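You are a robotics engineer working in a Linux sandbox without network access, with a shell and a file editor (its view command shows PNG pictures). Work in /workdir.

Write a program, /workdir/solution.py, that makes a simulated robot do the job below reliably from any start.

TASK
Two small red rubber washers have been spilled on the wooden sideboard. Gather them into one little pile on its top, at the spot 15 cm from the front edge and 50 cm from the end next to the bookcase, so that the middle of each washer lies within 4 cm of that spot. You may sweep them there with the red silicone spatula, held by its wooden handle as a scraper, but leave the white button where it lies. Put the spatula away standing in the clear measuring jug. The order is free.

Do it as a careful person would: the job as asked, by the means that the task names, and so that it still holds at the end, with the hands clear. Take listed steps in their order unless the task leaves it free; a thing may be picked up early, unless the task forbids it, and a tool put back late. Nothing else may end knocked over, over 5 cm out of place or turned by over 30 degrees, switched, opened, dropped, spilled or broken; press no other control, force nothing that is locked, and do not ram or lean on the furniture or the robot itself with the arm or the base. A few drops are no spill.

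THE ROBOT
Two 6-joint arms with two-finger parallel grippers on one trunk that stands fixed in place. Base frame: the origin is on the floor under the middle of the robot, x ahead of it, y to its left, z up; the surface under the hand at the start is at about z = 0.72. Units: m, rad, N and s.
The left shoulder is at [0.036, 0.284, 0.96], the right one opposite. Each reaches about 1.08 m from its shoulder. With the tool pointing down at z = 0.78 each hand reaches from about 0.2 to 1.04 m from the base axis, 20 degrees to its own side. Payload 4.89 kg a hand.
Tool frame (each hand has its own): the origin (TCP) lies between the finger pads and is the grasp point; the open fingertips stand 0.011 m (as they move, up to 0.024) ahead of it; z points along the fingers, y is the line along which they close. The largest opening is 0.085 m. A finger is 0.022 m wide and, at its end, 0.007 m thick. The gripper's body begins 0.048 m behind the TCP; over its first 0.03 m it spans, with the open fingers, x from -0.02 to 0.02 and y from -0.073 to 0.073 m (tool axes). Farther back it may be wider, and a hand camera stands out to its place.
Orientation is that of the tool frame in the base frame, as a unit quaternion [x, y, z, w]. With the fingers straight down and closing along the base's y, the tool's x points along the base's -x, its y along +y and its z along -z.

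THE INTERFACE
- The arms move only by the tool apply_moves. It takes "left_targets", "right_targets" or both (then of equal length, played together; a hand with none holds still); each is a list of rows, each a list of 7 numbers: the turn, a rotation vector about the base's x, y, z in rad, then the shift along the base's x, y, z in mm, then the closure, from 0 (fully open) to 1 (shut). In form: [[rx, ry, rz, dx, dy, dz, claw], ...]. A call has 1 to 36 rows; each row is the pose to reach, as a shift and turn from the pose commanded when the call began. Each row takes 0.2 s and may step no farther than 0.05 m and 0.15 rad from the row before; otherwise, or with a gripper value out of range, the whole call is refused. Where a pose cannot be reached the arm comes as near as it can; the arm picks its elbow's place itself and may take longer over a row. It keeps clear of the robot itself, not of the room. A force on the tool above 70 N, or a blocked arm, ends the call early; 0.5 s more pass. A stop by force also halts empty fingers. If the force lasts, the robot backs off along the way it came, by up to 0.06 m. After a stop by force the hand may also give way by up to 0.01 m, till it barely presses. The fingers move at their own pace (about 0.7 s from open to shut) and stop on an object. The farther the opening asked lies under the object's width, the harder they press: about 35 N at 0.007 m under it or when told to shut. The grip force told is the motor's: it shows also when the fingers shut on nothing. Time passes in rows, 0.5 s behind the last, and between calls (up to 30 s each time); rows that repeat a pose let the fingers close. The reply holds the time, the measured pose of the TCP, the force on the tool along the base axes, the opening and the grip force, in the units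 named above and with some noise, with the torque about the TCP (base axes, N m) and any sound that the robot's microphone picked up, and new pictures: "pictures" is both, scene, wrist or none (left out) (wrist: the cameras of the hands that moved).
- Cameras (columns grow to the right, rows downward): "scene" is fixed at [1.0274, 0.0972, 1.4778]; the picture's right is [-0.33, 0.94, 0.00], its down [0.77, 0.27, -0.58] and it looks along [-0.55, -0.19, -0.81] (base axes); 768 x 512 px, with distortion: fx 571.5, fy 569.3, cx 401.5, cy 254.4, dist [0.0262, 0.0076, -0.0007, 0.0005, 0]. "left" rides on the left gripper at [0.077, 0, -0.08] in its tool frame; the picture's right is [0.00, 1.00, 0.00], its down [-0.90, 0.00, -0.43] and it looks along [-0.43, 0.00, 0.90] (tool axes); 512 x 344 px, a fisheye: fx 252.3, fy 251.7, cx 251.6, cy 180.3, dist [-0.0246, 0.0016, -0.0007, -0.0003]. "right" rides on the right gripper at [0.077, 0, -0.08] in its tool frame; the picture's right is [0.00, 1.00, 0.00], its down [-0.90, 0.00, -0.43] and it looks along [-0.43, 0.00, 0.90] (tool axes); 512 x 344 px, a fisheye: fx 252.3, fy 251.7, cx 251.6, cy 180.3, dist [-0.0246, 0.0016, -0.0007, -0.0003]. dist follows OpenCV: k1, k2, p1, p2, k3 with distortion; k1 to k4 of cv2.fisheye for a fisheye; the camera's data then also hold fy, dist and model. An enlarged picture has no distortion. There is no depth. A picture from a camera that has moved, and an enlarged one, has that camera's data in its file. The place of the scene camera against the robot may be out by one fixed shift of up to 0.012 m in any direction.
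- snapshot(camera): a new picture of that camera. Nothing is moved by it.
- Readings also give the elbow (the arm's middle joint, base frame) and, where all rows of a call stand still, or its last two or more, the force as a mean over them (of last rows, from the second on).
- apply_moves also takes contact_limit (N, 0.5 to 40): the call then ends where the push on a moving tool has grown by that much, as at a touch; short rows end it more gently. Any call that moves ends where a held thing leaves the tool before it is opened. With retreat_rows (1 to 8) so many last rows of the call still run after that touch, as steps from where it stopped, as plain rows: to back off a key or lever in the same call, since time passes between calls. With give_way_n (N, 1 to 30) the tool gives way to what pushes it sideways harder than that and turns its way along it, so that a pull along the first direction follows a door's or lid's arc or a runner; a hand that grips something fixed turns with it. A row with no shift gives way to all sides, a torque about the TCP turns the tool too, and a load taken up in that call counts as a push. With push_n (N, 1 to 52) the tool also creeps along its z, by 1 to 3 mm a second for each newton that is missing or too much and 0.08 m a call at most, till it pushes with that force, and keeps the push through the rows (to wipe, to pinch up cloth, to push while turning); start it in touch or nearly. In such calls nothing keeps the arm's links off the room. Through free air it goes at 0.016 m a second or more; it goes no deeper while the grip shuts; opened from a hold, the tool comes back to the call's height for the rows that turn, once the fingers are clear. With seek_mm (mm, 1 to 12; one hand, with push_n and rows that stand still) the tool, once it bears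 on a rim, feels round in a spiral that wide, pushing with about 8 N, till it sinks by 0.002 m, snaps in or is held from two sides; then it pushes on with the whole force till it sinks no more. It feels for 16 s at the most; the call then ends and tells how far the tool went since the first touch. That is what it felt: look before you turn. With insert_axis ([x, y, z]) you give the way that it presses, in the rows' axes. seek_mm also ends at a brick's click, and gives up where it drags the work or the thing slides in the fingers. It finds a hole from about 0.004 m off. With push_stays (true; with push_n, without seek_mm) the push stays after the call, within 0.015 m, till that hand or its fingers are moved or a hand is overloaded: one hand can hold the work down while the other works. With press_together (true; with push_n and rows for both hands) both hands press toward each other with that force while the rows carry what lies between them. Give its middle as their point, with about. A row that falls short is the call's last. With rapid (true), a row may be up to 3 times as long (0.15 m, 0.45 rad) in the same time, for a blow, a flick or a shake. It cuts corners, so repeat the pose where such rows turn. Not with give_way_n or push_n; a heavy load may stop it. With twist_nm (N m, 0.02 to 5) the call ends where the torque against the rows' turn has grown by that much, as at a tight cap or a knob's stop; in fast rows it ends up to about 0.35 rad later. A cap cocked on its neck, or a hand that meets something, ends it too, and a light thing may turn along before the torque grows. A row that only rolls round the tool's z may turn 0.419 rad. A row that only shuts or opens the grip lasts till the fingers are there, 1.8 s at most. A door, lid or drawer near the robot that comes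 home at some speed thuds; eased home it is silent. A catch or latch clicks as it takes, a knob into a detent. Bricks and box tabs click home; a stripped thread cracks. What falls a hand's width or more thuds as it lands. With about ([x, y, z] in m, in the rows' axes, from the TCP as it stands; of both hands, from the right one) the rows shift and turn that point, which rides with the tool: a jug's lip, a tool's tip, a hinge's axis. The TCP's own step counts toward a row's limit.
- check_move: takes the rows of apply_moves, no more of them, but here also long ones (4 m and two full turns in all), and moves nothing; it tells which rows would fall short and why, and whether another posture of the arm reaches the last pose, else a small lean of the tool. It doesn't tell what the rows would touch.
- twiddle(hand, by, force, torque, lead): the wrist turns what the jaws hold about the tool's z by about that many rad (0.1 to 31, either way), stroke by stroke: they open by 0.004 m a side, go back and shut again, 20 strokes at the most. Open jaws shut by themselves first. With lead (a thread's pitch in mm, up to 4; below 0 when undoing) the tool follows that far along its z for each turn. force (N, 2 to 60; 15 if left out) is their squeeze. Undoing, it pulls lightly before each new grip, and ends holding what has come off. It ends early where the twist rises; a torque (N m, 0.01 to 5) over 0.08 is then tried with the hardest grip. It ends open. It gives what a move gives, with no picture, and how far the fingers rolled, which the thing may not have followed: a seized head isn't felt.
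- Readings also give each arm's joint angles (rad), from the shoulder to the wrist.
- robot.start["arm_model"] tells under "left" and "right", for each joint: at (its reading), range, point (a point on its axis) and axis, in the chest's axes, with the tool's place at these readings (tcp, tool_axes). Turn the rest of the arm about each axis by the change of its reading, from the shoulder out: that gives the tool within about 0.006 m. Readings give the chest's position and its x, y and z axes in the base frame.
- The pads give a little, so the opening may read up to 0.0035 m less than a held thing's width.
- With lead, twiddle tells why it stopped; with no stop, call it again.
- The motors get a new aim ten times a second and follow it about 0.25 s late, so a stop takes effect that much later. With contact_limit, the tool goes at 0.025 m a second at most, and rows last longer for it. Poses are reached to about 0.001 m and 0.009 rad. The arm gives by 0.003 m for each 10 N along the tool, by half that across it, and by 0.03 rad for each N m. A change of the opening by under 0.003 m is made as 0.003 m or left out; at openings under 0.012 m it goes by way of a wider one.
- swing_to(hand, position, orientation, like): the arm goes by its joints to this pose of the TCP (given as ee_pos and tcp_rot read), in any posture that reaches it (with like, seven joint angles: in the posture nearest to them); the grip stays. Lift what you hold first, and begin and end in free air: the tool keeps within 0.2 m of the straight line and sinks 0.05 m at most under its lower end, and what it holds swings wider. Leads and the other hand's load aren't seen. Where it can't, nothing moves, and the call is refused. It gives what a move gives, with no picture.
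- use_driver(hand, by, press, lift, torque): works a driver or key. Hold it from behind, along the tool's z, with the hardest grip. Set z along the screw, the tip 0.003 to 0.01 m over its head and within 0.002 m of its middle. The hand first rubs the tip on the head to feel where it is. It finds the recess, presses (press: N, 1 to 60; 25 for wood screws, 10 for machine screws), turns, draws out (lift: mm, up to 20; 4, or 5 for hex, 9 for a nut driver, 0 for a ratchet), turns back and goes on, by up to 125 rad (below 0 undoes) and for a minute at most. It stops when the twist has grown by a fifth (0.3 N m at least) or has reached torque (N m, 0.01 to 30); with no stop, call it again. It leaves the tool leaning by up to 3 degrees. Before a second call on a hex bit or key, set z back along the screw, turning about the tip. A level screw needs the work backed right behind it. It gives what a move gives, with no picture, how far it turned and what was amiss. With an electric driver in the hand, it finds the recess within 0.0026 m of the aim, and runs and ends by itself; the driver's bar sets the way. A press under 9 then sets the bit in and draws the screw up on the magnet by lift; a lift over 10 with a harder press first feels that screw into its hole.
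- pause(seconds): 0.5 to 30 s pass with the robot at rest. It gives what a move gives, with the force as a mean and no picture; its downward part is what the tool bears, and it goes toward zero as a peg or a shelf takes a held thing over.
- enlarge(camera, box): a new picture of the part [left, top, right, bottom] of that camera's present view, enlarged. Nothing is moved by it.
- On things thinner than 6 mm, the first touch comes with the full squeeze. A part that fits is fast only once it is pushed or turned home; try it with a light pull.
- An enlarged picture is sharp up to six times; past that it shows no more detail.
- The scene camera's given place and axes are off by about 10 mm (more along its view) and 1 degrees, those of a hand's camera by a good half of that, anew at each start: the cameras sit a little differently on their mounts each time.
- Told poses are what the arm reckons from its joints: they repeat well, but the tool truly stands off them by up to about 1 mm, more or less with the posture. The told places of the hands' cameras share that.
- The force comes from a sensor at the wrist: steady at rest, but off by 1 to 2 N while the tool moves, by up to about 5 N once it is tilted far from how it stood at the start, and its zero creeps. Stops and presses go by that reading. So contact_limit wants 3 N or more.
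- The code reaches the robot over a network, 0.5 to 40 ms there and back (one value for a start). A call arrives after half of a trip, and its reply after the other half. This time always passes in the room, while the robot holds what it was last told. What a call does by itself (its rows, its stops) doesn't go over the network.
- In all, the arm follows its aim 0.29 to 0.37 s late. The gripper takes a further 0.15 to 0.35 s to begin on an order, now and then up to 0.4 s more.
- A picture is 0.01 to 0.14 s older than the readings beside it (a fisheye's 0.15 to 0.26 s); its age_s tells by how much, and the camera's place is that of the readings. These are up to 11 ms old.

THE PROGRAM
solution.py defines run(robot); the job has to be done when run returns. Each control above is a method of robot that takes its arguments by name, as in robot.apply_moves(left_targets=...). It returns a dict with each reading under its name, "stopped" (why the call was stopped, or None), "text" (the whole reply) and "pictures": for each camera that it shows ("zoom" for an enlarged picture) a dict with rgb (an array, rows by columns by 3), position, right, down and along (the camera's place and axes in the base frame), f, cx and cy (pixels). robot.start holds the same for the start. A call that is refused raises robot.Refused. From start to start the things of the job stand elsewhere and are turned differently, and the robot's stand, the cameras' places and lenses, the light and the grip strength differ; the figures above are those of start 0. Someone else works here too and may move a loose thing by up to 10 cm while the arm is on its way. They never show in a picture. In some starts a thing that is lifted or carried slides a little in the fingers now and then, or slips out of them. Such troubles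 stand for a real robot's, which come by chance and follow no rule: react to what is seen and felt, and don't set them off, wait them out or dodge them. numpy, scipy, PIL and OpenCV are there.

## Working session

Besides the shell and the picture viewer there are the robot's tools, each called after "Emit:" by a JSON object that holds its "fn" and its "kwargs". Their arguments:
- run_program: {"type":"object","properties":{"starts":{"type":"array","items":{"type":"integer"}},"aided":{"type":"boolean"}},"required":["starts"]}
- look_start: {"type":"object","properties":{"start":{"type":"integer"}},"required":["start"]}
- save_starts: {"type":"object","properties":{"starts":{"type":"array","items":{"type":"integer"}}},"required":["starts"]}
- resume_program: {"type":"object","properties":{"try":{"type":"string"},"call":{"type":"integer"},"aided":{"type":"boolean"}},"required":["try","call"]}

Start 0 reads:
clock: 0.0
left_ee_pos: [0.6351, 0.1827, 0.9889]
left_tcp_rot: [0.0, 1.0, 0.0, 0.0]
left_force: [0.0, 0.0, 0.0]
left_wrist_torque: [0.0, 0.0, 0.0]
left_grip_width: 0.0853
left_grip_force: 0.1
left_joint angles: [0.175, 0.33, 0.0, 1.581, 1.913, 1.571, 0.175]
left_elbow: [0.1951, 0.389, 1.3617]
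right_ee_pos: [0.4565, -0.3266, 0.9414]
right_tcp_rot: [0.001, 1.0, 0.0, 0.0]
right_force: [0.0, 0.0, 0.0]
right_wrist_torque: [0.0, 0.0, 0.0]
right_grip_width: 0.0853
right_grip_force: 0.0
right_joint angles: [-0.103, -0.126, 0.0, 2.227, 2.101, 1.571, -0.101]
right_elbow: [0.007, -0.408, 1.382]
chest position: [0.0002, 0.0001, 0.96]
chest axes: [[1.0, -0.0002, 0.0], [0.0002, 1.0, 0.0], [0.0, 0.0, 1.0]]
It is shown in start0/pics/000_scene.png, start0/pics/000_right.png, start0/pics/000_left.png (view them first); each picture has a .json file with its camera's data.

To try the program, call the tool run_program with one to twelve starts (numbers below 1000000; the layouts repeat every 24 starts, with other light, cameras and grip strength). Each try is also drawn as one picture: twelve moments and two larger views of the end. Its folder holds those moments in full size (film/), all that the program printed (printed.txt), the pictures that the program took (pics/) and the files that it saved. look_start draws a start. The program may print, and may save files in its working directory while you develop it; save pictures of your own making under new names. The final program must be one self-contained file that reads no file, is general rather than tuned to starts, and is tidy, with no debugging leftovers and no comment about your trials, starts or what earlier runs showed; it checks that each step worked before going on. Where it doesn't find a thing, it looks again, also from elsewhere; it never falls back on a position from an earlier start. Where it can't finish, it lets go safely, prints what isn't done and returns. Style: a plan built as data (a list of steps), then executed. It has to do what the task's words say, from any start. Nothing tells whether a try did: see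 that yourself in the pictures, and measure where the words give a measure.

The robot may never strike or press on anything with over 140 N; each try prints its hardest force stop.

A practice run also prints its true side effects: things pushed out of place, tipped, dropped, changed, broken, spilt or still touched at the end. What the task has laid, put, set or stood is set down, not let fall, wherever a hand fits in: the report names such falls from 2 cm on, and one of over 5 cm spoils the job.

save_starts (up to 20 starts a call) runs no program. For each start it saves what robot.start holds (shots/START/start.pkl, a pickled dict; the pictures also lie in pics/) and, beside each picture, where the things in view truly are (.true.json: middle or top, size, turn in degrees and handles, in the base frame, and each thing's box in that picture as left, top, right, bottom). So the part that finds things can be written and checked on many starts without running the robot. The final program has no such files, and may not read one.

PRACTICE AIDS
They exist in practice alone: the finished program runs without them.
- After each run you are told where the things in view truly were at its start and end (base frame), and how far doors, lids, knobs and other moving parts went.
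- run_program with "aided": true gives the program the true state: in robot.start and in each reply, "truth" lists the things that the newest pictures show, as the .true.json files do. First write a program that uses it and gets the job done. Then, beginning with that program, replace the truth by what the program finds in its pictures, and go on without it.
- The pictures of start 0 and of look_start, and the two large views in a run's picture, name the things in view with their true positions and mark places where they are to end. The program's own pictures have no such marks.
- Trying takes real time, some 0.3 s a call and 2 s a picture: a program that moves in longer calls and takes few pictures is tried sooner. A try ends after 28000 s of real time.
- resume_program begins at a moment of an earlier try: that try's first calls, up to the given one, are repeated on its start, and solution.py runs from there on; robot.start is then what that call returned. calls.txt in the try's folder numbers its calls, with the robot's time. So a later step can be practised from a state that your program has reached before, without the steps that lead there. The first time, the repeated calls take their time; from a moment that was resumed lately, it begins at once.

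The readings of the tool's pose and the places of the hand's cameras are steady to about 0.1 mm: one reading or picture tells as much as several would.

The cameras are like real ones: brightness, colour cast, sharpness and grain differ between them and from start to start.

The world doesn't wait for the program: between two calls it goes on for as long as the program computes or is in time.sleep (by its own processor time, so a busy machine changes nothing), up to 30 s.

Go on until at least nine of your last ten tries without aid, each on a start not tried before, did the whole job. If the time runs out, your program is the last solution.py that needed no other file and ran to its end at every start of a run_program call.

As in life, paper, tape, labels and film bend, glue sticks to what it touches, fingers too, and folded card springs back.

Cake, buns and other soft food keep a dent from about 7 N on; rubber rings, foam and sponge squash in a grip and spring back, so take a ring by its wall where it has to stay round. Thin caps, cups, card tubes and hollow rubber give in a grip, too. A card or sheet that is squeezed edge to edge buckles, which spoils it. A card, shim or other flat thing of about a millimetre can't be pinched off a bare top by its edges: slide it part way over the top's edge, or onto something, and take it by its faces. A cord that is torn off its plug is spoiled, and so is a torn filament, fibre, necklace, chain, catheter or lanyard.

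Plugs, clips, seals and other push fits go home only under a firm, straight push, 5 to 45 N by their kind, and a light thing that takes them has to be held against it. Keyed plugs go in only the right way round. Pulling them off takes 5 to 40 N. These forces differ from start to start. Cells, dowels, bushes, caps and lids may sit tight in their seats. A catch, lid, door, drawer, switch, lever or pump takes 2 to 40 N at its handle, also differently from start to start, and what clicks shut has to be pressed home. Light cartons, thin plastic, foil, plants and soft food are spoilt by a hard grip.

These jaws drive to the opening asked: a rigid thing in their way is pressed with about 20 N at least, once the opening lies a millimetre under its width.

View /workdir/start0/pics/000_scene.png

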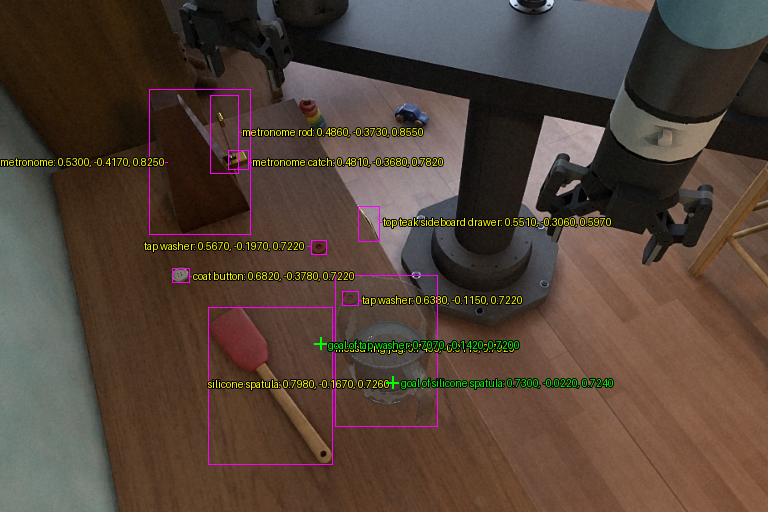

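View /workdir/start0/pics/000_right.png

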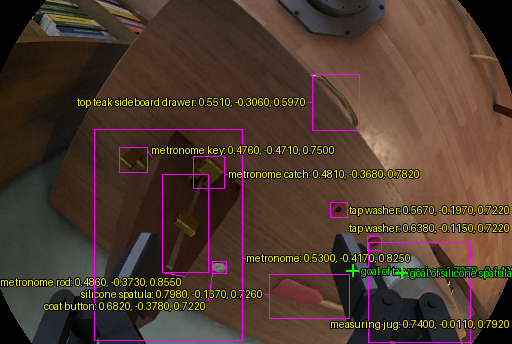

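View /workdir/start0/pics/000_left.png

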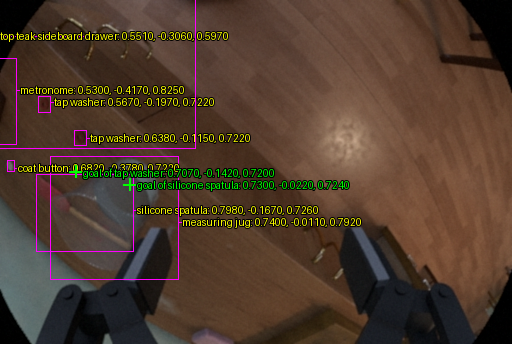

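```bash
cd /workdir; find . -type f | head -100; for f in start0/pics/*.json; do echo $f; cat $f; echo; done; nproc; free -g; python3 -c "import cv2, numpy, scipy; print(cv2.__version__, numpy.__version__, scipy.__version__)"; pip list 2>/dev/null
```

```text
./start0/pics/000_scene.png
./start0/pics/000_left.json
./start0/pics/000_left.png
./start0/pics/000_scene.json
./start0/pics/000_right.png
./start0/pics/000_right.json
start0/pics/000_left.json
{"position": [0.5575, 0.1832, 1.0685], "right": [0.0024, 1.0, -0.0003], "down": [0.9028, -0.002, 0.4301], "along": [0.4301, -0.0013, -0.9028], "f": 252.3, "cx": 251.6, "cy": 180.3, "fy": 251.7, "dist": [-0.0246, 0.0016, -0.0007, -0.0003], "model": "fisheye", "age_s": 0.193}
start0/pics/000_right.json
{"position": [0.3799, -0.3259, 1.0214], "right": [0.0036, 1.0, -0.0012], "down": [0.9028, -0.0028, 0.4301], "along": [0.4301, -0.0027, -0.9028], "f": 252.3, "cx": 251.6, "cy": 180.3, "fy": 251.7, "dist": [-0.0246, 0.0016, -0.0007, -0.0003], "model": "fisheye", "age_s": 0.262}
start0/pics/000_scene.json
{"position": [1.0274, 0.0972, 1.4778], "right": [-0.3281, 0.9446, 0.0], "down": [0.7671, 0.2665, -0.5835], "along": [-0.5512, -0.1915, -0.8121], "f": 571.5, "cx": 401.5, "cy": 254.4, "fy": 569.3, "dist": [0.0262, 0.0076, -0.0007, 0.0005, 0], "model": "radial", "age_s": 0.119}
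2
               total        used        free      shared  buff/cache   available
Mem:               3           0           3           0           0           3
Swap:              0           0           0
4.12.0 2.3.5 1.16.1
```

Emit:
{"fn": "save_starts", "kwargs": {"starts": [0,1,2,3,4,5,6,7,8,9,10,11]}}

```text
shots/0: start.pkl, pics/000_scene.true.json, pics/000_right.true.json, pics/000_left.true.json
shots/1: start.pkl, pics/000_scene.true.json, pics/000_right.true.json, pics/000_left.true.json
shots/2: start.pkl, pics/000_scene.true.json, pics/000_right.true.json, pics/000_left.true.json
shots/3: start.pkl, pics/000_scene.true.json, pics/000_right.true.json, pics/000_left.true.json
shots/4: start.pkl, pics/000_scene.true.json, pics/000_right.true.json, pics/000_left.true.json
shots/5: start.pkl, pics/000_scene.true.json, pics/000_right.true.json, pics/000_left.true.json
shots/6: start.pkl, pics/000_scene.true.json, pics/000_right.true.json, pics/000_left.true.json
shots/7: start.pkl, pics/000_scene.true.json, pics/000_right.true.json, pics/000_left.true.json
shots/8: start.pkl, pics/000_scene.true.json, pics/000_right.true.json, pics/000_left.true.json
shots/9: start.pkl, pics/000_scene.true.json, pics/000_right.true.json, pics/000_left.true.json
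shots/10: start.pkl, pics/000_scene.true.json, pics/000_right.true.json, pics/000_left.true.json
shots/11: start.pkl, pics/000_scene.true.json, pics/000_right.true.json, pics/000_left.true.json
```

Emit:
{"fn": "look_start", "kwargs": {"start": 1}}

```text
clock: 0.0
left_ee_pos: [0.5512, 0.1011, 1.0423]
left_tcp_rot: [0.0, 1.0, 0.0, 0.0]
left_force: [0.0, 0.0, 0.0]
left_wrist_torque: [0.0, 0.0, 0.0]
left_grip_width: 0.0852
left_grip_force: 0.1
left_joint angles: [0.346, 0.211, 0.0, 1.595, 1.806, 1.571, 0.344]
left_elbow: [0.1411, 0.3831, 1.3761]
right_ee_pos: [0.5831, -0.373, 1.0233]
right_tcp_rot: [-0.001, 1.0, 0.001, -0.001]
right_force: [0.0, 0.0, 0.0]
right_wrist_torque: [0.0, 0.0, 0.0]
right_grip_width: 0.0852
right_grip_force: 0.0
right_joint angles: [-0.168, 0.08, 0.0, 1.796, 1.874, 1.569, -0.169]
right_elbow: [0.095, -0.419, 1.3842]
chest position: [0.0001, 0.0, 0.9599]
chest axes: [[1.0, -0.0002, 0.0], [0.0002, 1.0, 0.0], [0.0, 0.0, 1.0]]
pictures: runs/002_start1/pics/000_scene.png, runs/002_start1/pics/000_right.png, runs/002_start1/pics/000_left.png
```

Emit:
{"fn": "save_starts", "kwargs": {"starts": [12,13,14,15,16,17,18,19,20,21,22,23]}}

```text
shots/12: start.pkl, pics/000_scene.true.json, pics/000_right.true.json, pics/000_left.true.json
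shots/13: start.pkl, pics/000_scene.true.json, pics/000_right.true.json, pics/000_left.true.json
shots/14: start.pkl, pics/000_scene.true.json, pics/000_right.true.json, pics/000_left.true.json
shots/15: start.pkl, pics/000_scene.true.json, pics/000_right.true.json, pics/000_left.true.json
shots/16: start.pkl, pics/000_scene.true.json, pics/000_right.true.json, pics/000_left.true.json
shots/17: start.pkl, pics/000_scene.true.json, pics/000_right.true.json, pics/000_left.true.json
shots/18: start.pkl, pics/000_scene.true.json, pics/000_right.true.json, pics/000_left.true.json
shots/19: start.pkl, pics/000_scene.true.json, pics/000_right.true.json, pics/000_left.true.json
shots/20: start.pkl, pics/000_scene.true.json, pics/000_right.true.json, pics/000_left.true.json
shots/21: start.pkl, pics/000_scene.true.json, pics/000_right.true.json, pics/000_left.true.json
shots/22: start.pkl, pics/000_scene.true.json, pics/000_right.true.json, pics/000_left.true.json
shots/23: start.pkl, pics/000_scene.true.json, pics/000_right.true.json, pics/000_left.true.json
```

```bash
cd /workdir; cat shots/0/pics/000_scene.true.json; echo; python3 -c "
import pickle
d=pickle.load(open('shots/0/start.pkl','rb'))
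for k,v in d.items():
    if k=='pictures':
        for c,p in v.items(): print(c,{a:(b if a!='rgb' else b.shape) for a,b in p.items()})
    else: print(k,repr(v))
"
```

```text
{"time_s": 0.0, "things": [{"name": "tap washer", "centre": [0.567, -0.197, 0.722], "size": [0.024, 0.024, 0.004], "yaw": -36.0, "tilt": 0, "foot_top_z": [0.72, 0.724], "box": [311, 240, 326, 254]}, {"name": "teak sideboard top", "top": [0.971, 0.019, 0.72], "size": [1.54, 0.438], "yaw": -135.0}, {"name": "tap washer", "centre": [0.638, -0.115, 0.722], "size": [0.024, 0.024, 0.004], "yaw": -48.0, "tilt": 0, "foot_top_z": [0.72, 0.724], "box": [342, 291, 358, 305]}, {"name": "silicone spatula", "centre": [0.798, -0.167, 0.726], "size": [0.266, 0.054, 0.013], "yaw": -122.0, "tilt": 0, "foot_top_z": [0.72, 0.733], "handles": [[0.824, -0.126, 0.727]], "box": [208, 307, 332, 464]}, {"name": "water jug", "top": [0.73, -0.022, 0.724], "size": [0.072, 0.072], "yaw": 47.0}, {"name": "metronome rod", "centre": [0.486, -0.373, 0.855], "moves": "turns", "axis": [0.71, -0.71, 0.0], "pivot": [0.487, -0.374, 0.76], "now": 0.0, "shut_open": [-32.0, 32.0], "box": [210, 95, 238, 173]}, {"name": "metronome catch", "centre": [0.481, -0.368, 0.782], "handles": [[0.477, -0.364, 0.782]], "moves": "slides", "axis": [0.0, 0.0, -1.0], "now": 0.0, "shut_open": [0.0, 0.04], "box": [228, 150, 248, 169]}, {"name": "metronome", "centre": [0.53, -0.417, 0.825], "size": [0.113, 0.113, 0.21], "yaw": -135.0, "tilt": 0, "foot_top_z": [0.72, 0.93], "box": [149, 89, 250, 234]}, {"name": "metronome key", "centre": [0.476, -0.471, 0.75], "handles": [[0.475, -0.472, 0.75]], "moves": "turns", "axis": [0.71, 0.71, 0.0], "pivot": [0.491, -0.457, 0.75], "now": 0.0, "shut_open": [0.0, 360.0]}, {"name": "measuring jug", "centre": [0.74, -0.011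, 0.792], "size": [0.173, 0.12, 0.145], "yaw": 47.0, "tilt": 0, "foot_top_z": [0.72, 0.865], "handles": [[0.795, 0.048, 0.8]], "box": [335, 275, 437, 426]}, {"name": "coat button", "centre": [0.682, -0.378, 0.722], "size": [0.024, 0.024, 0.004], "yaw": 45.0, "tilt": 0, "foot_top_z": [0.72, 0.724], "box": [172, 268, 189, 282]}, {"name": "top teak sideboard drawer", "centre": [0.551, -0.306, 0.597], "handles": [[0.42, -0.175, 0.615]], "moves": "slides", "axis": [-0.71, 0.71, 0.0], "now": 0.0, "shut_open": [0.0, 0.338], "box": [358, 206, 379, 241]}]}
stopped None
text 'clock: 0.0\nleft_ee_pos: [0.6351, 0.1827, 0.9889]\nleft_tcp_rot: [0.0, 1.0, 0.0, 0.0]\nleft_force: [0.0, 0.0, 0.0]\nleft_wrist_torque: [0.0, 0.0, 0.0]\nleft_grip_width: 0.0853\nleft_grip_force: 0.1\nleft_joint angles: [0.175, 0.33, 0.0, 1.581, 1.913, 1.571, 0.175]\nleft_elbow: [0.1951, 0.389, 1.3617]\nright_ee_pos: [0.4565, -0.3266, 0.9414]\nright_tcp_rot: [0.001, 1.0, 0.0, 0.0]\nright_force: [0.0, 0.0, 0.0]\nright_wrist_torque: [0.0, 0.0, 0.0]\nright_grip_width: 0.0853\nright_grip_force: 0.0\nright_joint angles: [-0.103, -0.126, 0.0, 2.227, 2.101, 1.571, -0.101]\nright_elbow: [0.007, -0.408, 1.382]\nchest position: [0.0002, 0.0001, 0.96]\nchest axes: [[1.0, -0.0002, 0.0], [0.0002, 1.0, 0.0], [0.0, 0.0, 1.0]]'
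clock 0.0
left_ee_pos [0.6351, 0.1827, 0.9889]
left_tcp_rot [0.0, 1.0, 0.0, 0.0]
left_force [0.0, 0.0, 0.0]
left_wrist_torque [0.0, 0.0, 0.0]
left_grip_width 0.0853
left_grip_force 0.1
left_joint angles [0.175, 0.33, 0.0, 1.581, 1.913, 1.571, 0.175]
left_elbow [0.1951, 0.389, 1.3617]
right_ee_pos [0.4565, -0.3266, 0.9414]
right_tcp_rot [0.001, 1.0, 0.0, 0.0]
right_force [0.0, 0.0, 0.0]
right_wrist_torque [0.0, 0.0, 0.0]
right_grip_width 0.0853
right_grip_force 0.0
right_joint angles [-0.103, -0.126, 0.0, 2.227, 2.101, 1.571, -0.101]
right_elbow [0.007, -0.408, 1.382]
chest position [0.0002, 0.0001, 0.96]
chest axes [[1.0, -0.0002, 0.0], [0.0002, 1.0, 0.0], [0.0, 0.0, 1.0]]
scene {'position': array([1.0274, 0.0972, 1.4778]), 'right': array([-0.3281,  0.9446,  0.    ]), 'down': array([ 0.7671,  0.2665, -0.5835]), 'along': array([-0.5512, -0.1915, -0.8121]), 'f': 571.5, 'cx': 401.5, 'cy': 254.4, 'fy': 569.3, 'dist': array([ 0.0262,  0.0076, -0.0007,  0.0005,  0.    ]), 'model': 'radial', 'age_s': 0.119, 'rgb': (512, 768, 3)}
right {'position': array([ 0.3799, -0.3259,  1.0214]), 'right': array([ 0.0036,  1.    , -0.0012]), 'down': array([ 0.9028, -0.0028,  0.4301]), 'along': array([ 0.4301, -0.0027, -0.9028]), 'f': 252.3, 'cx': 251.6, 'cy': 180.3, 'fy': 251.7, 'dist': array([-0.0246,  0.0016, -0.0007, -0.0003]), 'model': 'fisheye', 'age_s': 0.262, 'rgb': (344, 512, 3)}
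left {'position': array([0.5575, 0.1832, 1.0685]), 'right': array([ 2.4e-03,  1.0e+00, -3.0e-04]), 'down': array([ 0.9028, -0.002 ,  0.4301]), 'along': array([ 0.4301, -0.0013, -0.9028]), 'f': 252.3, 'cx': 251.6, 'cy': 180.3, 'fy': 251.7, 'dist': array([-0.0246,  0.0016, -0.0007, -0.0003]), 'model': 'fisheye', 'age_s': 0.193, 'rgb': (344, 512, 3)}
arm_model {'left': {'at': [0.17418, 0.33057, 0.0, 1.58127, 1.91236, 1.57115, 0.17383], 'range': [[-2.96706, 2.96706], [-1.65806, 1.95477], [0.0, 0.0], [0.03491, 2.86234], [-1.15192, 4.76475], [-2.96706, 2.96706], [-3.05433, 3.05433]], 'point': [[0.06, 0.42, 0.0], [0.0361, 0.2841, 0.0], [0.0361, 0.2841, 0.0], [0.1947, 0.3892, 0.402], [0.5585, 0.3251, 0.2709], [0.5365, 0.2001, 0.2709], [0.635, 0.1827, 0.171]], 'axis': [[0.0, 0.0, -1.0], [0.1734, 0.9849, 0.0], [0.0, 0.0, 0.0], [0.1734, 0.9849, 0.0], [-0.1734, -0.9849, 0.0], [0.9849, -0.1734, 0.0006], [-0.0006, -0.0002, 1.0]], 'slides': [False, False, False, False, False, False, False], 'tcp': [0.6351, 0.1828, 0.0289], 'tool_axes': [[-1.0, 0.0004, -0.0006], [0.0004, 1.0, 0.0002], [0.0006, 0.0002, -1.0]]}, 'right': {'at': [-0.10263, -0.12619, 0.0, 2.22704, 2.10173, 1.57149, -0.10071], 'range': [[-2.96706, 2.96706], [-1.65806, 1.95477], [0.0, 0.0], [0.03491, 2.86234], [-1.15192, 4.76475], [-2.96706, 2.96706], [-3.05433, 3.05433]], 'point': [[0.06, -0.42, 0.0], [0.0741, -0.2827, 0.0], [0.0741, -0.2827, 0.0], [0.0075, -0.4076, 0.4216], [0.3439, -0.4422, 0.2234], [0.357, -0.3159, 0.2234], [0.4565, -0.3262, 0.1235]], 'axis': [[0.0, 0.0, 1.0], [0.1025, 0.9947, 0.0], [0.0, 0.0, 0.0], [0.1025, 0.9947, 0.0], [-0.1025, -0.9947, 0.0], [-0.9947, 0.1025, -0.0008], [0.0007, -0.0007, -1.0]], 'slides': [False, False, False, False, False, False, False], 'tcp': [0.4566, -0.3263, -0.0185], 'tool_axes':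 [[-1.0, 0.0019, -0.0007], [0.0019, 1.0, -0.0007], [0.0007, -0.0007, -1.0]]}}
```

View /workdir/runs/002_start1/pics/000_scene.png

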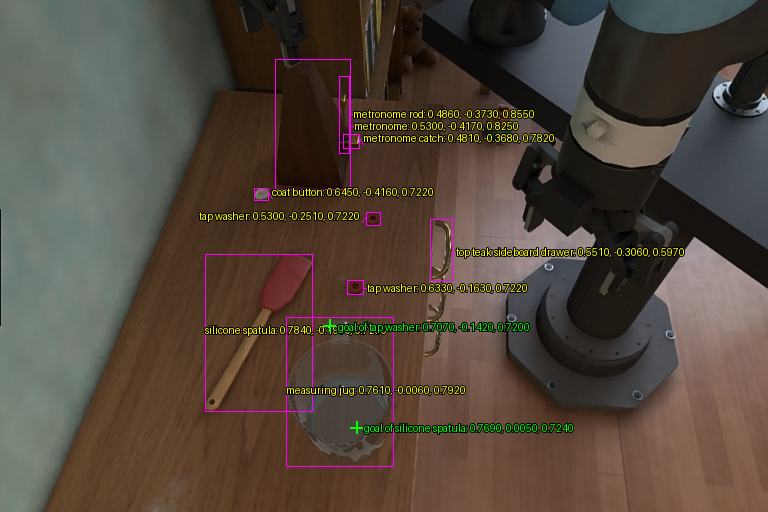

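```bash
cd /workdir; cat > tab.py <<'E'
import json,pickle,numpy as np,glob
for s in range(24):
    T={}
    for c in ['scene','left','right']:
        j=json.load(open(f'shots/{s}/pics/000_{c}.true.json'))
        for t in j['things']:
            T[(t['name'],tuple(t.get('centre',t.get('top'))))]=t
    d=pickle.load(open(f'shots/{s}/start.pkl','rb'))
    print('---',s,'cam',d['pictures']['scene']['position'],d['pictures']['scene']['f'],'L',d['left_ee_pos'],'R',d['right_ee_pos'])
    for (n,c),t in sorted(T.items()):
        if 'metronome ' in n or 'drawer' in n: continue
        print('   ',n,c,t.get('size'),t.get('yaw'),t.get('handles',''))
E
python3 tab.py
python3 - <<'E'
from PIL import Image
for k in range(2):
    M=Image.new('RGB',(4*512,3*341))
    for i in range(12):
        M.paste(Image.open(f'/workdir/shots/{k*12+i}/pics/000_scene.png').resize((512,341)),((i%4)*512,(i//4)*341))
    M.save(f'/tmp/m{k}.png')
E
```

```text
--- 0 cam [1.0274 0.0972 1.4778] 571.5 L [0.6351, 0.1827, 0.9889] R [0.4565, -0.3266, 0.9414]
    coat button (0.682, -0.378, 0.722) [0.024, 0.024, 0.004] 45.0 
    measuring jug (0.74, -0.011, 0.792) [0.173, 0.12, 0.145] 47.0 [[0.795, 0.048, 0.8]]
    metronome (0.53, -0.417, 0.825) [0.113, 0.113, 0.21] -135.0 
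    silicone spatula (0.798, -0.167, 0.726) [0.266, 0.054, 0.013] -122.0 [[0.824, -0.126, 0.727]]
    tap washer (0.567, -0.197, 0.722) [0.024, 0.024, 0.004] -36.0 
    tap washer (0.638, -0.115, 0.722) [0.024, 0.024, 0.004] -48.0 
    teak sideboard top (0.971, 0.019, 0.72) [1.54, 0.438] -135.0 
    water jug (0.73, -0.022, 0.724) [0.072, 0.072] 47.0 
--- 1 cam [0.8785 0.2344 1.4889] 578.1 L [0.5512, 0.1011, 1.0423] R [0.5831, -0.373, 1.0233]
    coat button (0.645, -0.416, 0.722) [0.024, 0.024, 0.004] 45.0 
    measuring jug (0.761, -0.006, 0.792) [0.173, 0.12, 0.145] -125.0 [[0.715, -0.072, 0.8]]
    metronome (0.53, -0.417, 0.825) [0.113, 0.113, 0.21] -135.0 
    silicone spatula (0.784, -0.199, 0.726) [0.266, 0.054, 0.013] -150.0 [[0.827, -0.175, 0.727]]
    tap washer (0.53, -0.251, 0.722) [0.024, 0.024, 0.004] 99.0 
    tap washer (0.633, -0.163, 0.722) [0.024, 0.024, 0.004] 151.0 
    teak sideboard top (0.971, 0.019, 0.72) [1.54, 0.438] -135.0 
    water jug (0.769, 0.005, 0.724) [0.072, 0.072] -125.0 
--- 2 cam [1.0227 0.4417 1.5648] 485.8 L [0.6574, 0.2214, 1.0236] R [0.5942, -0.276, 0.9376]
    coat button (0.696, -0.365, 0.722) [0.024, 0.024, 0.004] 45.0 
    metronome (0.53, -0.417, 0.825) [0.113, 0.113, 0.21] -135.0 
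    silicone spatula (0.822, -0.18, 0.726) [0.266, 0.054, 0.013] -123.0 [[0.848, -0.138, 0.727]]
    tap washer (0.529, -0.255, 0.722) [0.024, 0.024, 0.004] 114.0 
    tap washer (0.807, 0.046, 0.722) [0.024, 0.024, 0.004] 88.0 
    teak sideboard top (0.971, 0.019, 0.72) [1.54, 0.438] -135.0 
    water jug (1.039, 0.155, 0.724) [0.072, 0.072] -86.0 
--- 3 cam [0.8263 0.4746 1.6566] 515.4 L [0.5489, 0.1141, 0.9683] R [0.6277, -0.3695, 1.0086]
    coat button (0.667, -0.393, 0.722) [0.024, 0.024, 0.004] 45.0 
    metronome (0.53, -0.417, 0.825) [0.113, 0.113, 0.21] -135.0 
    silicone spatula (0.737, -0.072, 0.726) [0.266, 0.054, 0.013] 133.0 [[0.77, -0.108, 0.727]]
    tap washer (0.364, -0.415, 0.722) [0.024, 0.024, 0.004] -102.0 
    tap washer (0.626, -0.173, 0.722) [0.024, 0.024, 0.004] -67.0 
    teak sideboard top (0.971, 0.019, 0.72) [1.54, 0.438] -135.0 
    water jug (1.051, 0.141, 0.724) [0.072, 0.072] -151.0 
--- 4 cam [1.0548 0.5591 1.4705] 585.0 L [0.6314, 0.2524, 0.9638] R [0.5836, -0.2696, 0.9647]
    coat button (0.803, -0.257, 0.722) [0.024, 0.024, 0.004] 45.0 
    measuring jug (1.001, 0.244, 0.792) [0.173, 0.12, 0.145] 86.0 [[1.006, 0.324, 0.8]]
    metronome (0.53, -0.417, 0.825) [0.113, 0.113, 0.21] -135.0 
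    silicone spatula (0.919, -0.095, 0.726) [0.266, 0.054, 0.013] -166.0 [[0.967, -0.083, 0.727]]
    tap washer (0.56, -0.209, 0.722) [0.024, 0.024, 0.004] 129.0 
    tap washer (0.756, 0.015, 0.722) [0.024, 0.024, 0.004] -46.0 
    teak sideboard top (0.971, 0.019, 0.72) [1.54, 0.438] -135.0 
    water jug (1.0, 0.229, 0.724) [0.072, 0.072] 86.0 
--- 5 cam [1.0052 0.2656 1.5636] 489.8 L [0.6437, 0.0635, 0.9852] R [0.6687, -0.4386, 1.0259]
    coat button (0.625, -0.436, 0.722) [0.024, 0.024, 0.004] 45.0 
    measuring jug (0.902, 0.037, 0.792) [0.173, 0.12, 0.145] 106.0 [[0.88, 0.115, 0.8]]
    metronome (0.495, -0.453, 0.825) [0.113, 0.113, 0.21] -135.0 
    silicone spatula (0.773, -0.107, 0.726) [0.266, 0.054, 0.013] 112.0 [[0.792, -0.152, 0.727]]
    tap washer (0.358, -0.393, 0.722) [0.024, 0.024, 0.004] 2.0 
    tap washer (0.568, -0.188, 0.722) [0.024, 0.024, 0.004] 105.0 
    teak sideboard top (0.935, -0.016, 0.72) [1.54, 0.438] -135.0 
    water jug (0.906, 0.023, 0.724) [0.072, 0.072] 106.0 
--- 6 cam [0.9193 0.4363 1.5708] 636.0 L [0.6726, 0.275, 0.9944] R [0.5762, -0.2572, 0.9351]
    coat button (0.738, -0.323, 0.722) [0.024, 0.024, 0.004] 45.0 
    measuring jug (1.001, 0.185, 0.792) [0.173, 0.12, 0.145] 102.0 [[0.984, 0.264, 0.8]]
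    metronome (0.566, -0.382, 0.825) [0.113, 0.113, 0.21] -135.0 
    silicone spatula (0.931, -0.086, 0.726) [0.266, 0.054, 0.013] 106.0 [[0.944, -0.133, 0.727]]
    tap washer (0.624, -0.161, 0.722) [0.024, 0.024, 0.004] 22.0 
    tap washer (0.678, -0.098, 0.722) [0.024, 0.024, 0.004] 41.0 
    teak sideboard top (1.006, 0.054, 0.72) [1.54, 0.438] -135.0 
    water jug (1.004, 0.171, 0.724) [0.072, 0.072] 102.0 
--- 7 cam [1.4194 0.4312 1.5385] 704.9 L [0.5258, 0.1944, 0.9818] R [0.5895, -0.3829, 0.9606]
    coat button (0.74, -0.32, 0.722) [0.024, 0.024, 0.004] 45.0 
    measuring jug (0.821, 0.084, 0.792) [0.173, 0.12, 0.145] -65.0 [[0.855, 0.011, 0.8]]
    metronome (0.566, -0.382, 0.825) [0.113, 0.113, 0.21] -135.0 
    silicone spatula (0.87, -0.096, 0.726) [0.266, 0.054, 0.013] 39.0 [[0.832, -0.127, 0.727]]
    tap washer (0.63, -0.131, 0.722) [0.024, 0.024, 0.004] 75.0 
    tap washer (0.699, -0.082, 0.722) [0.024, 0.024, 0.004] 163.0 
    teak sideboard top (1.006, 0.054, 0.72) [1.54, 0.438] -135.0 
    water jug (0.815, 0.097, 0.724) [0.072, 0.072] -65.0 
--- 8 cam [0.7783 0.6056 1.5171] 670.5 L [0.5804, 0.2554, 0.9527] R [0.5789, -0.2401, 0.9367]
    coat button (0.784, -0.276, 0.722) [0.024, 0.024, 0.004] 45.0 
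    metronome (0.53, -0.417, 0.825) [0.113, 0.113, 0.21] -135.0 
    silicone spatula (1.021, 0.037, 0.726) [0.266, 0.054, 0.013] 152.0 [[1.064, 0.014, 0.727]]
    tap washer (0.598, -0.163, 0.722) [0.024, 0.024, 0.004] -91.0 
    tap washer (0.746, -0.043, 0.722) [0.024, 0.024, 0.004] -69.0 
    teak sideboard top (0.971, 0.019, 0.72) [1.54, 0.438] -135.0 
    water jug (1.054, 0.223, 0.724) [0.072, 0.072] 129.0 
--- 9 cam [1.0705 0.5009 1.4778] 517.4 L [0.5879, 0.1536, 0.9731] R [0.5977, -0.3399, 1.0166]
    coat button (0.786, -0.275, 0.722) [0.024, 0.024, 0.004] 45.0 
    metronome (0.53, -0.417, 0.825) [0.113, 0.113, 0.21] -135.0 
    silicone spatula (0.89, -0.106, 0.726) [0.266, 0.054, 0.013] 119.0 [[0.914, -0.148, 0.727]]
    tap washer (0.568, -0.223, 0.722) [0.024, 0.024, 0.004] -143.0 
    tap washer (0.661, -0.114, 0.722) [0.024, 0.024, 0.004] -45.0 
    teak sideboard top (0.971, 0.019, 0.72) [1.54, 0.438] -135.0 
    water jug (1.058, 0.117, 0.724) [0.072, 0.072] -109.0 
--- 10 cam [ 0.9144 -0.0385  1.7481] 616.6 L [0.6827, 0.3214, 1.033] R [0.5921, -0.3029, 0.9744]
    coat button (0.827, -0.234, 0.722) [0.024, 0.024, 0.004] 45.0 
    metronome (0.566, -0.382, 0.825) [0.113, 0.113, 0.21] -135.0 
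    silicone spatula (1.002, 0.003, 0.726) [0.266, 0.054, 0.013] -123.0 [[1.028, 0.045, 0.727]]
    tap washer (0.629, -0.149, 0.722) [0.024, 0.024, 0.004] 45.0 
    tap washer (0.733, -0.06, 0.722) [0.024, 0.024, 0.004] -97.0 
    teak sideboard top (1.006, 0.054, 0.72) [1.54, 0.438] -135.0 
    water jug (1.069, 0.295, 0.724) [0.072, 0.072] -55.0 
--- 11 cam [1.1746 0.821  1.6267] 704.9 L [0.61, 0.2737, 0.9586] R [0.714, -0.3237, 0.9931]
    coat button (0.778, -0.283, 0.722) [0.024, 0.024, 0.004] 45.0 
    measuring jug (0.979, 0.245, 0.792) [0.173, 0.12, 0.145] 55.0 [[1.025, 0.311, 0.8]]
    metronome (0.53, -0.417, 0.825) [0.113, 0.113, 0.21] -135.0 
    silicone spatula (0.977, 0.044, 0.726) [0.266, 0.054, 0.013] 47.0 [[0.944, 0.008, 0.727]]
    tap washer (0.624, -0.18, 0.722) [0.024, 0.024, 0.004] 98.0 
    tap washer (0.756, -0.059, 0.722) [0.024, 0.024, 0.004] 1.0 
    teak sideboard top (0.971, 0.019, 0.72) [1.54, 0.438] -135.0 
    water jug (0.97, 0.233, 0.724) [0.072, 0.072] 55.0 
--- 12 cam [1.2081 0.3519 1.3409] 587.6 L [0.6387, 0.1903, 0.961] R [0.5189, -0.2936, 0.9476]
    coat button (0.699, -0.362, 0.722) [0.024, 0.024, 0.004] 45.0 
    metronome (0.53, -0.417, 0.825) [0.113, 0.113, 0.21] -135.0 
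    silicone spatula (0.799, 0.102, 0.726) [0.266, 0.054, 0.013] -130.0 [[0.831, 0.139, 0.727]]
    tap washer (0.621, -0.168, 0.722) [0.024, 0.024, 0.004] -54.0 
    tap washer (0.786, -0.008, 0.722) [0.024, 0.024, 0.004] 31.0 
    teak sideboard top (0.971, 0.019, 0.72) [1.54, 0.438] -135.0 
    water jug (0.937, -0.105, 0.724) [0.072, 0.072] -127.0 
--- 13 cam [ 0.2543 -0.0148  1.7649] 704.9 L [0.5492, 0.1097, 1.0315] R [0.6538, -0.4559, 1.0445]
    coat button (0.665, -0.395, 0.722) [0.024, 0.024, 0.004] 45.0 
    metronome (0.53, -0.417, 0.825) [0.113, 0.113, 0.21] -135.0 
    silicone spatula (0.732, -0.073, 0.726) [0.266, 0.054, 0.013] -45.0 [[0.697, -0.038, 0.727]]
    tap washer (0.353, -0.402, 0.722) [0.024, 0.024, 0.004] 130.0 
    tap washer (0.628, -0.13, 0.722) [0.024, 0.024, 0.004] 93.0 
    teak sideboard top (0.971, 0.019, 0.72) [1.54, 0.438] -135.0 
    water jug (0.938, 0.104, 0.724) [0.072, 0.072] -115.0 
--- 14 cam [1.2893 0.2379 1.4254] 536.7 L [0.6476, 0.1933, 0.9675] R [0.6546, -0.3069, 0.962]
    coat button (0.771, -0.29, 0.722) [0.024, 0.024, 0.004] 45.0 
    measuring jug (0.928, 0.197, 0.792) [0.173, 0.12, 0.145] 52.0 [[0.977, 0.26, 0.8]]
    metronome (0.53, -0.417, 0.825) [0.113, 0.113, 0.21] -135.0 
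    silicone spatula (0.912, 0.007, 0.726) [0.266, 0.054, 0.013] 135.0 [[0.947, -0.028, 0.727]]
    tap washer (0.503, -0.272, 0.722) [0.024, 0.024, 0.004] -38.0 
    tap washer (0.786, -0.013, 0.722) [0.024, 0.024, 0.004] 21.0 
    teak sideboard top (0.971, 0.019, 0.72) [1.54, 0.438] -135.0 
    water jug (0.919, 0.186, 0.724) [0.072, 0.072] 52.0 
--- 15 cam [1.0571 0.2708 1.5142] 512.7 L [0.535, 0.1681, 0.954] R [0.6709, -0.3791, 0.9541]
    coat button (0.688, -0.373, 0.722) [0.024, 0.024, 0.004] 45.0 
    metronome (0.495, -0.453, 0.825) [0.113, 0.113, 0.21] -135.0 
    silicone spatula (0.739, -0.08, 0.726) [0.266, 0.054, 0.013] -44.0 [[0.703, -0.046, 0.727]]
    tap washer (0.558, -0.193, 0.722) [0.024, 0.024, 0.004] -141.0 
    tap washer (0.809, 0.058, 0.722) [0.024, 0.024, 0.004] 106.0 
    teak sideboard top (0.936, -0.016, 0.72) [1.54, 0.438] -135.0 
    water jug (0.988, -0.005, 0.724) [0.072, 0.072] -66.0 
--- 16 cam [0.9235 0.3577 1.3764] 605.7 L [0.6456, 0.1704, 0.9926] R [0.6022, -0.349, 1.0318]
    coat button (0.619, -0.442, 0.722) [0.024, 0.024, 0.004] 45.0 
    measuring jug (0.841, -0.047, 0.792) [0.173, 0.12, 0.145] -28.0 [[0.912, -0.084, 0.8]]
    metronome (0.495, -0.453, 0.825) [0.113, 0.113, 0.21] -135.0 
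    silicone spatula (0.76, -0.145, 0.726) [0.266, 0.054, 0.013] 135.0 [[0.795, -0.18, 0.727]]
    tap washer (0.554, -0.24, 0.722) [0.024, 0.024, 0.004] -114.0 
    tap washer (0.62, -0.145, 0.722) [0.024, 0.024, 0.004] 108.0 
    teak sideboard top (0.935, -0.016, 0.72) [1.54, 0.438] -135.0 
--- 17 cam [1.1181 0.5286 1.2963] 589.2 L [0.6737, 0.2504, 0.9598] R [0.5792, -0.2565, 1.0228]
    coat button (0.704, -0.357, 0.722) [0.024, 0.024, 0.004] 45.0 
    measuring jug (0.996, 0.052, 0.792) [0.173, 0.12, 0.145] -152.0 [[0.925, 0.014, 0.8]]
    metronome (0.53, -0.417, 0.825) [0.113, 0.113, 0.21] -135.0 
    silicone spatula (0.769, -0.014, 0.726) [0.266, 0.054, 0.013] 132.0 [[0.802, -0.051, 0.727]]
    tap washer (0.533, -0.233, 0.722) [0.024, 0.024, 0.004] -46.0 
    tap washer (0.701, -0.054, 0.722) [0.024, 0.024, 0.004] 162.0 
--- 18 cam [1.0909 0.843  1.7396] 704.9 L [0.7246, 0.3252, 1.0065] R [0.5825, -0.1978, 0.9389]
    coat button (0.831, -0.23, 0.722) [0.024, 0.024, 0.004] 45.0 
    measuring jug (1.05, 0.25, 0.792) [0.173, 0.12, 0.145] 144.0 [[0.985, 0.298, 0.8]]
    metronome (0.566, -0.382, 0.825) [0.113, 0.113, 0.21] -135.0 
    silicone spatula (0.935, -0.011, 0.726) [0.266, 0.054, 0.013] -147.0 [[0.976, 0.015, 0.727]]
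    tap washer (0.568, -0.187, 0.722) [0.024, 0.024, 0.004] 7.0 
    tap washer (0.778, 0.035, 0.722) [0.024, 0.024, 0.004] 139.0 
    teak sideboard top (1.006, 0.054, 0.72) [1.54, 0.438] -135.0 
--- 19 cam [0.8102 0.7369 1.4909] 651.8 L [0.5064, 0.2402, 1.0137] R [0.6945, -0.2751, 0.9797]
    coat button (0.826, -0.235, 0.722) [0.024, 0.024, 0.004] 45.0 
    metronome (0.566, -0.382, 0.825) [0.113, 0.113, 0.21] -135.0 
    silicone spatula (0.94, 0.139, 0.726) [0.266, 0.054, 0.013] -56.0 [[0.912, 0.18, 0.727]]
    tap washer (0.522, -0.236, 0.722) [0.024, 0.024, 0.004] -63.0 
    tap washer (0.765, 0.004, 0.722) [0.024, 0.024, 0.004] 67.0 
    teak sideboard top (1.006, 0.054, 0.72) [1.54, 0.438] -135.0 
    water jug (1.066, 0.242, 0.724) [0.072, 0.072] -16.0 
--- 20 cam [0.6865 0.1764 1.7874] 625.2 L [0.546, 0.1267, 0.9875] R [0.6929, -0.3893, 0.9488]
    coat button (0.651, -0.41, 0.722) [0.024, 0.024, 0.004] 45.0 
    metronome (0.53, -0.417, 0.825) [0.113, 0.113, 0.21] -135.0 
    silicone spatula (0.782, -0.201, 0.726) [0.266, 0.054, 0.013] -131.0 [[0.814, -0.164, 0.727]]
    tap washer (0.505, -0.274, 0.722) [0.024, 0.024, 0.004] -40.0 
    tap washer (0.683, -0.085, 0.722) [0.024, 0.024, 0.004] -67.0 
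    teak sideboard top (0.971, 0.019, 0.72) [1.54, 0.438] -135.0 
    water jug (1.049, 0.21, 0.724) [0.072, 0.072] 154.0 
--- 21 cam [0.7168 1.0598 1.465 ] 491.5 L [0.4076, 0.6242, 0.9719] R [0.5575, 0.0592, 1.0287]
    coat button (0.75, 0.209, 0.722) [0.024, 0.024, 0.004] 90.0 
    measuring jug (0.802, 0.73, 0.792) [0.173, 0.12, 0.145] -64.0 [[0.838, 0.658, 0.8]]
    metronome (0.67, 0.08, 0.825) [0.113, 0.113, 0.21] -90.0 
    silicone spatula (0.536, 0.579, 0.726) [0.266, 0.054, 0.013] -139.0 [[0.573, 0.611, 0.727]]
    tap washer (0.536, 0.202, 0.722) [0.024, 0.024, 0.004] 153.0 
    tap washer (0.554, 0.301, 0.722) [0.024, 0.024, 0.004] 145.0 
    teak sideboard top (0.673, 0.7, 0.72) [1.54, 0.438] -90.0 
    water jug (0.796, 0.743, 0.724) [0.072, 0.072] -64.0 
--- 22 cam [1.3783 0.6964 1.5146] 704.9 L [0.6594, 0.0769, 0.9473] R [0.6269, -0.4395, 0.9781]
    coat button (0.692, -0.369, 0.722) [0.024, 0.024, 0.004] 45.0 
    measuring jug (1.017, 0.031, 0.792) [0.173, 0.12, 0.145] -118.0 [[0.979, -0.04, 0.8]]
    metronome (0.53, -0.417, 0.825) [0.113, 0.113, 0.21] -135.0 
    silicone spatula (0.851, -0.177, 0.726) [0.266, 0.054, 0.013] 82.0 [[0.843, -0.226, 0.727]]
    tap washer (0.347, -0.456, 0.722) [0.024, 0.024, 0.004] 109.0 
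    tap washer (0.626, -0.15, 0.722) [0.024, 0.024, 0.004] -26.0 
    teak sideboard top (0.971, 0.019, 0.72) [1.54, 0.438] -135.0 
    water jug (1.024, 0.044, 0.724) [0.072, 0.072] -118.0 
--- 23 cam [1.2755 0.3149 1.3142] 551.2 L [0.6555, 0.2971, 1.0353] R [0.4951, -0.2622, 0.9774]
    coat button (0.747, -0.313, 0.722) [0.024, 0.024, 0.004] 45.0 
    measuring jug (0.946, 0.161, 0.792) [0.173, 0.12, 0.145] 34.0 [[1.013, 0.206, 0.8]]
    metronome (0.601, -0.347, 0.825) [0.113, 0.113, 0.21] -135.0 
    silicone spatula (0.714, -0.093, 0.726) [0.266, 0.054, 0.013] 130.0 [[0.745, -0.131, 0.727]]
    tap washer (0.549, -0.229, 0.722) [0.024, 0.024, 0.004] 45.0 
    tap washer (0.762, -0.016, 0.722) [0.024, 0.024, 0.004] 45.0 
    teak sideboard top (1.042, 0.09, 0.72) [1.54, 0.438] -135.0 
```

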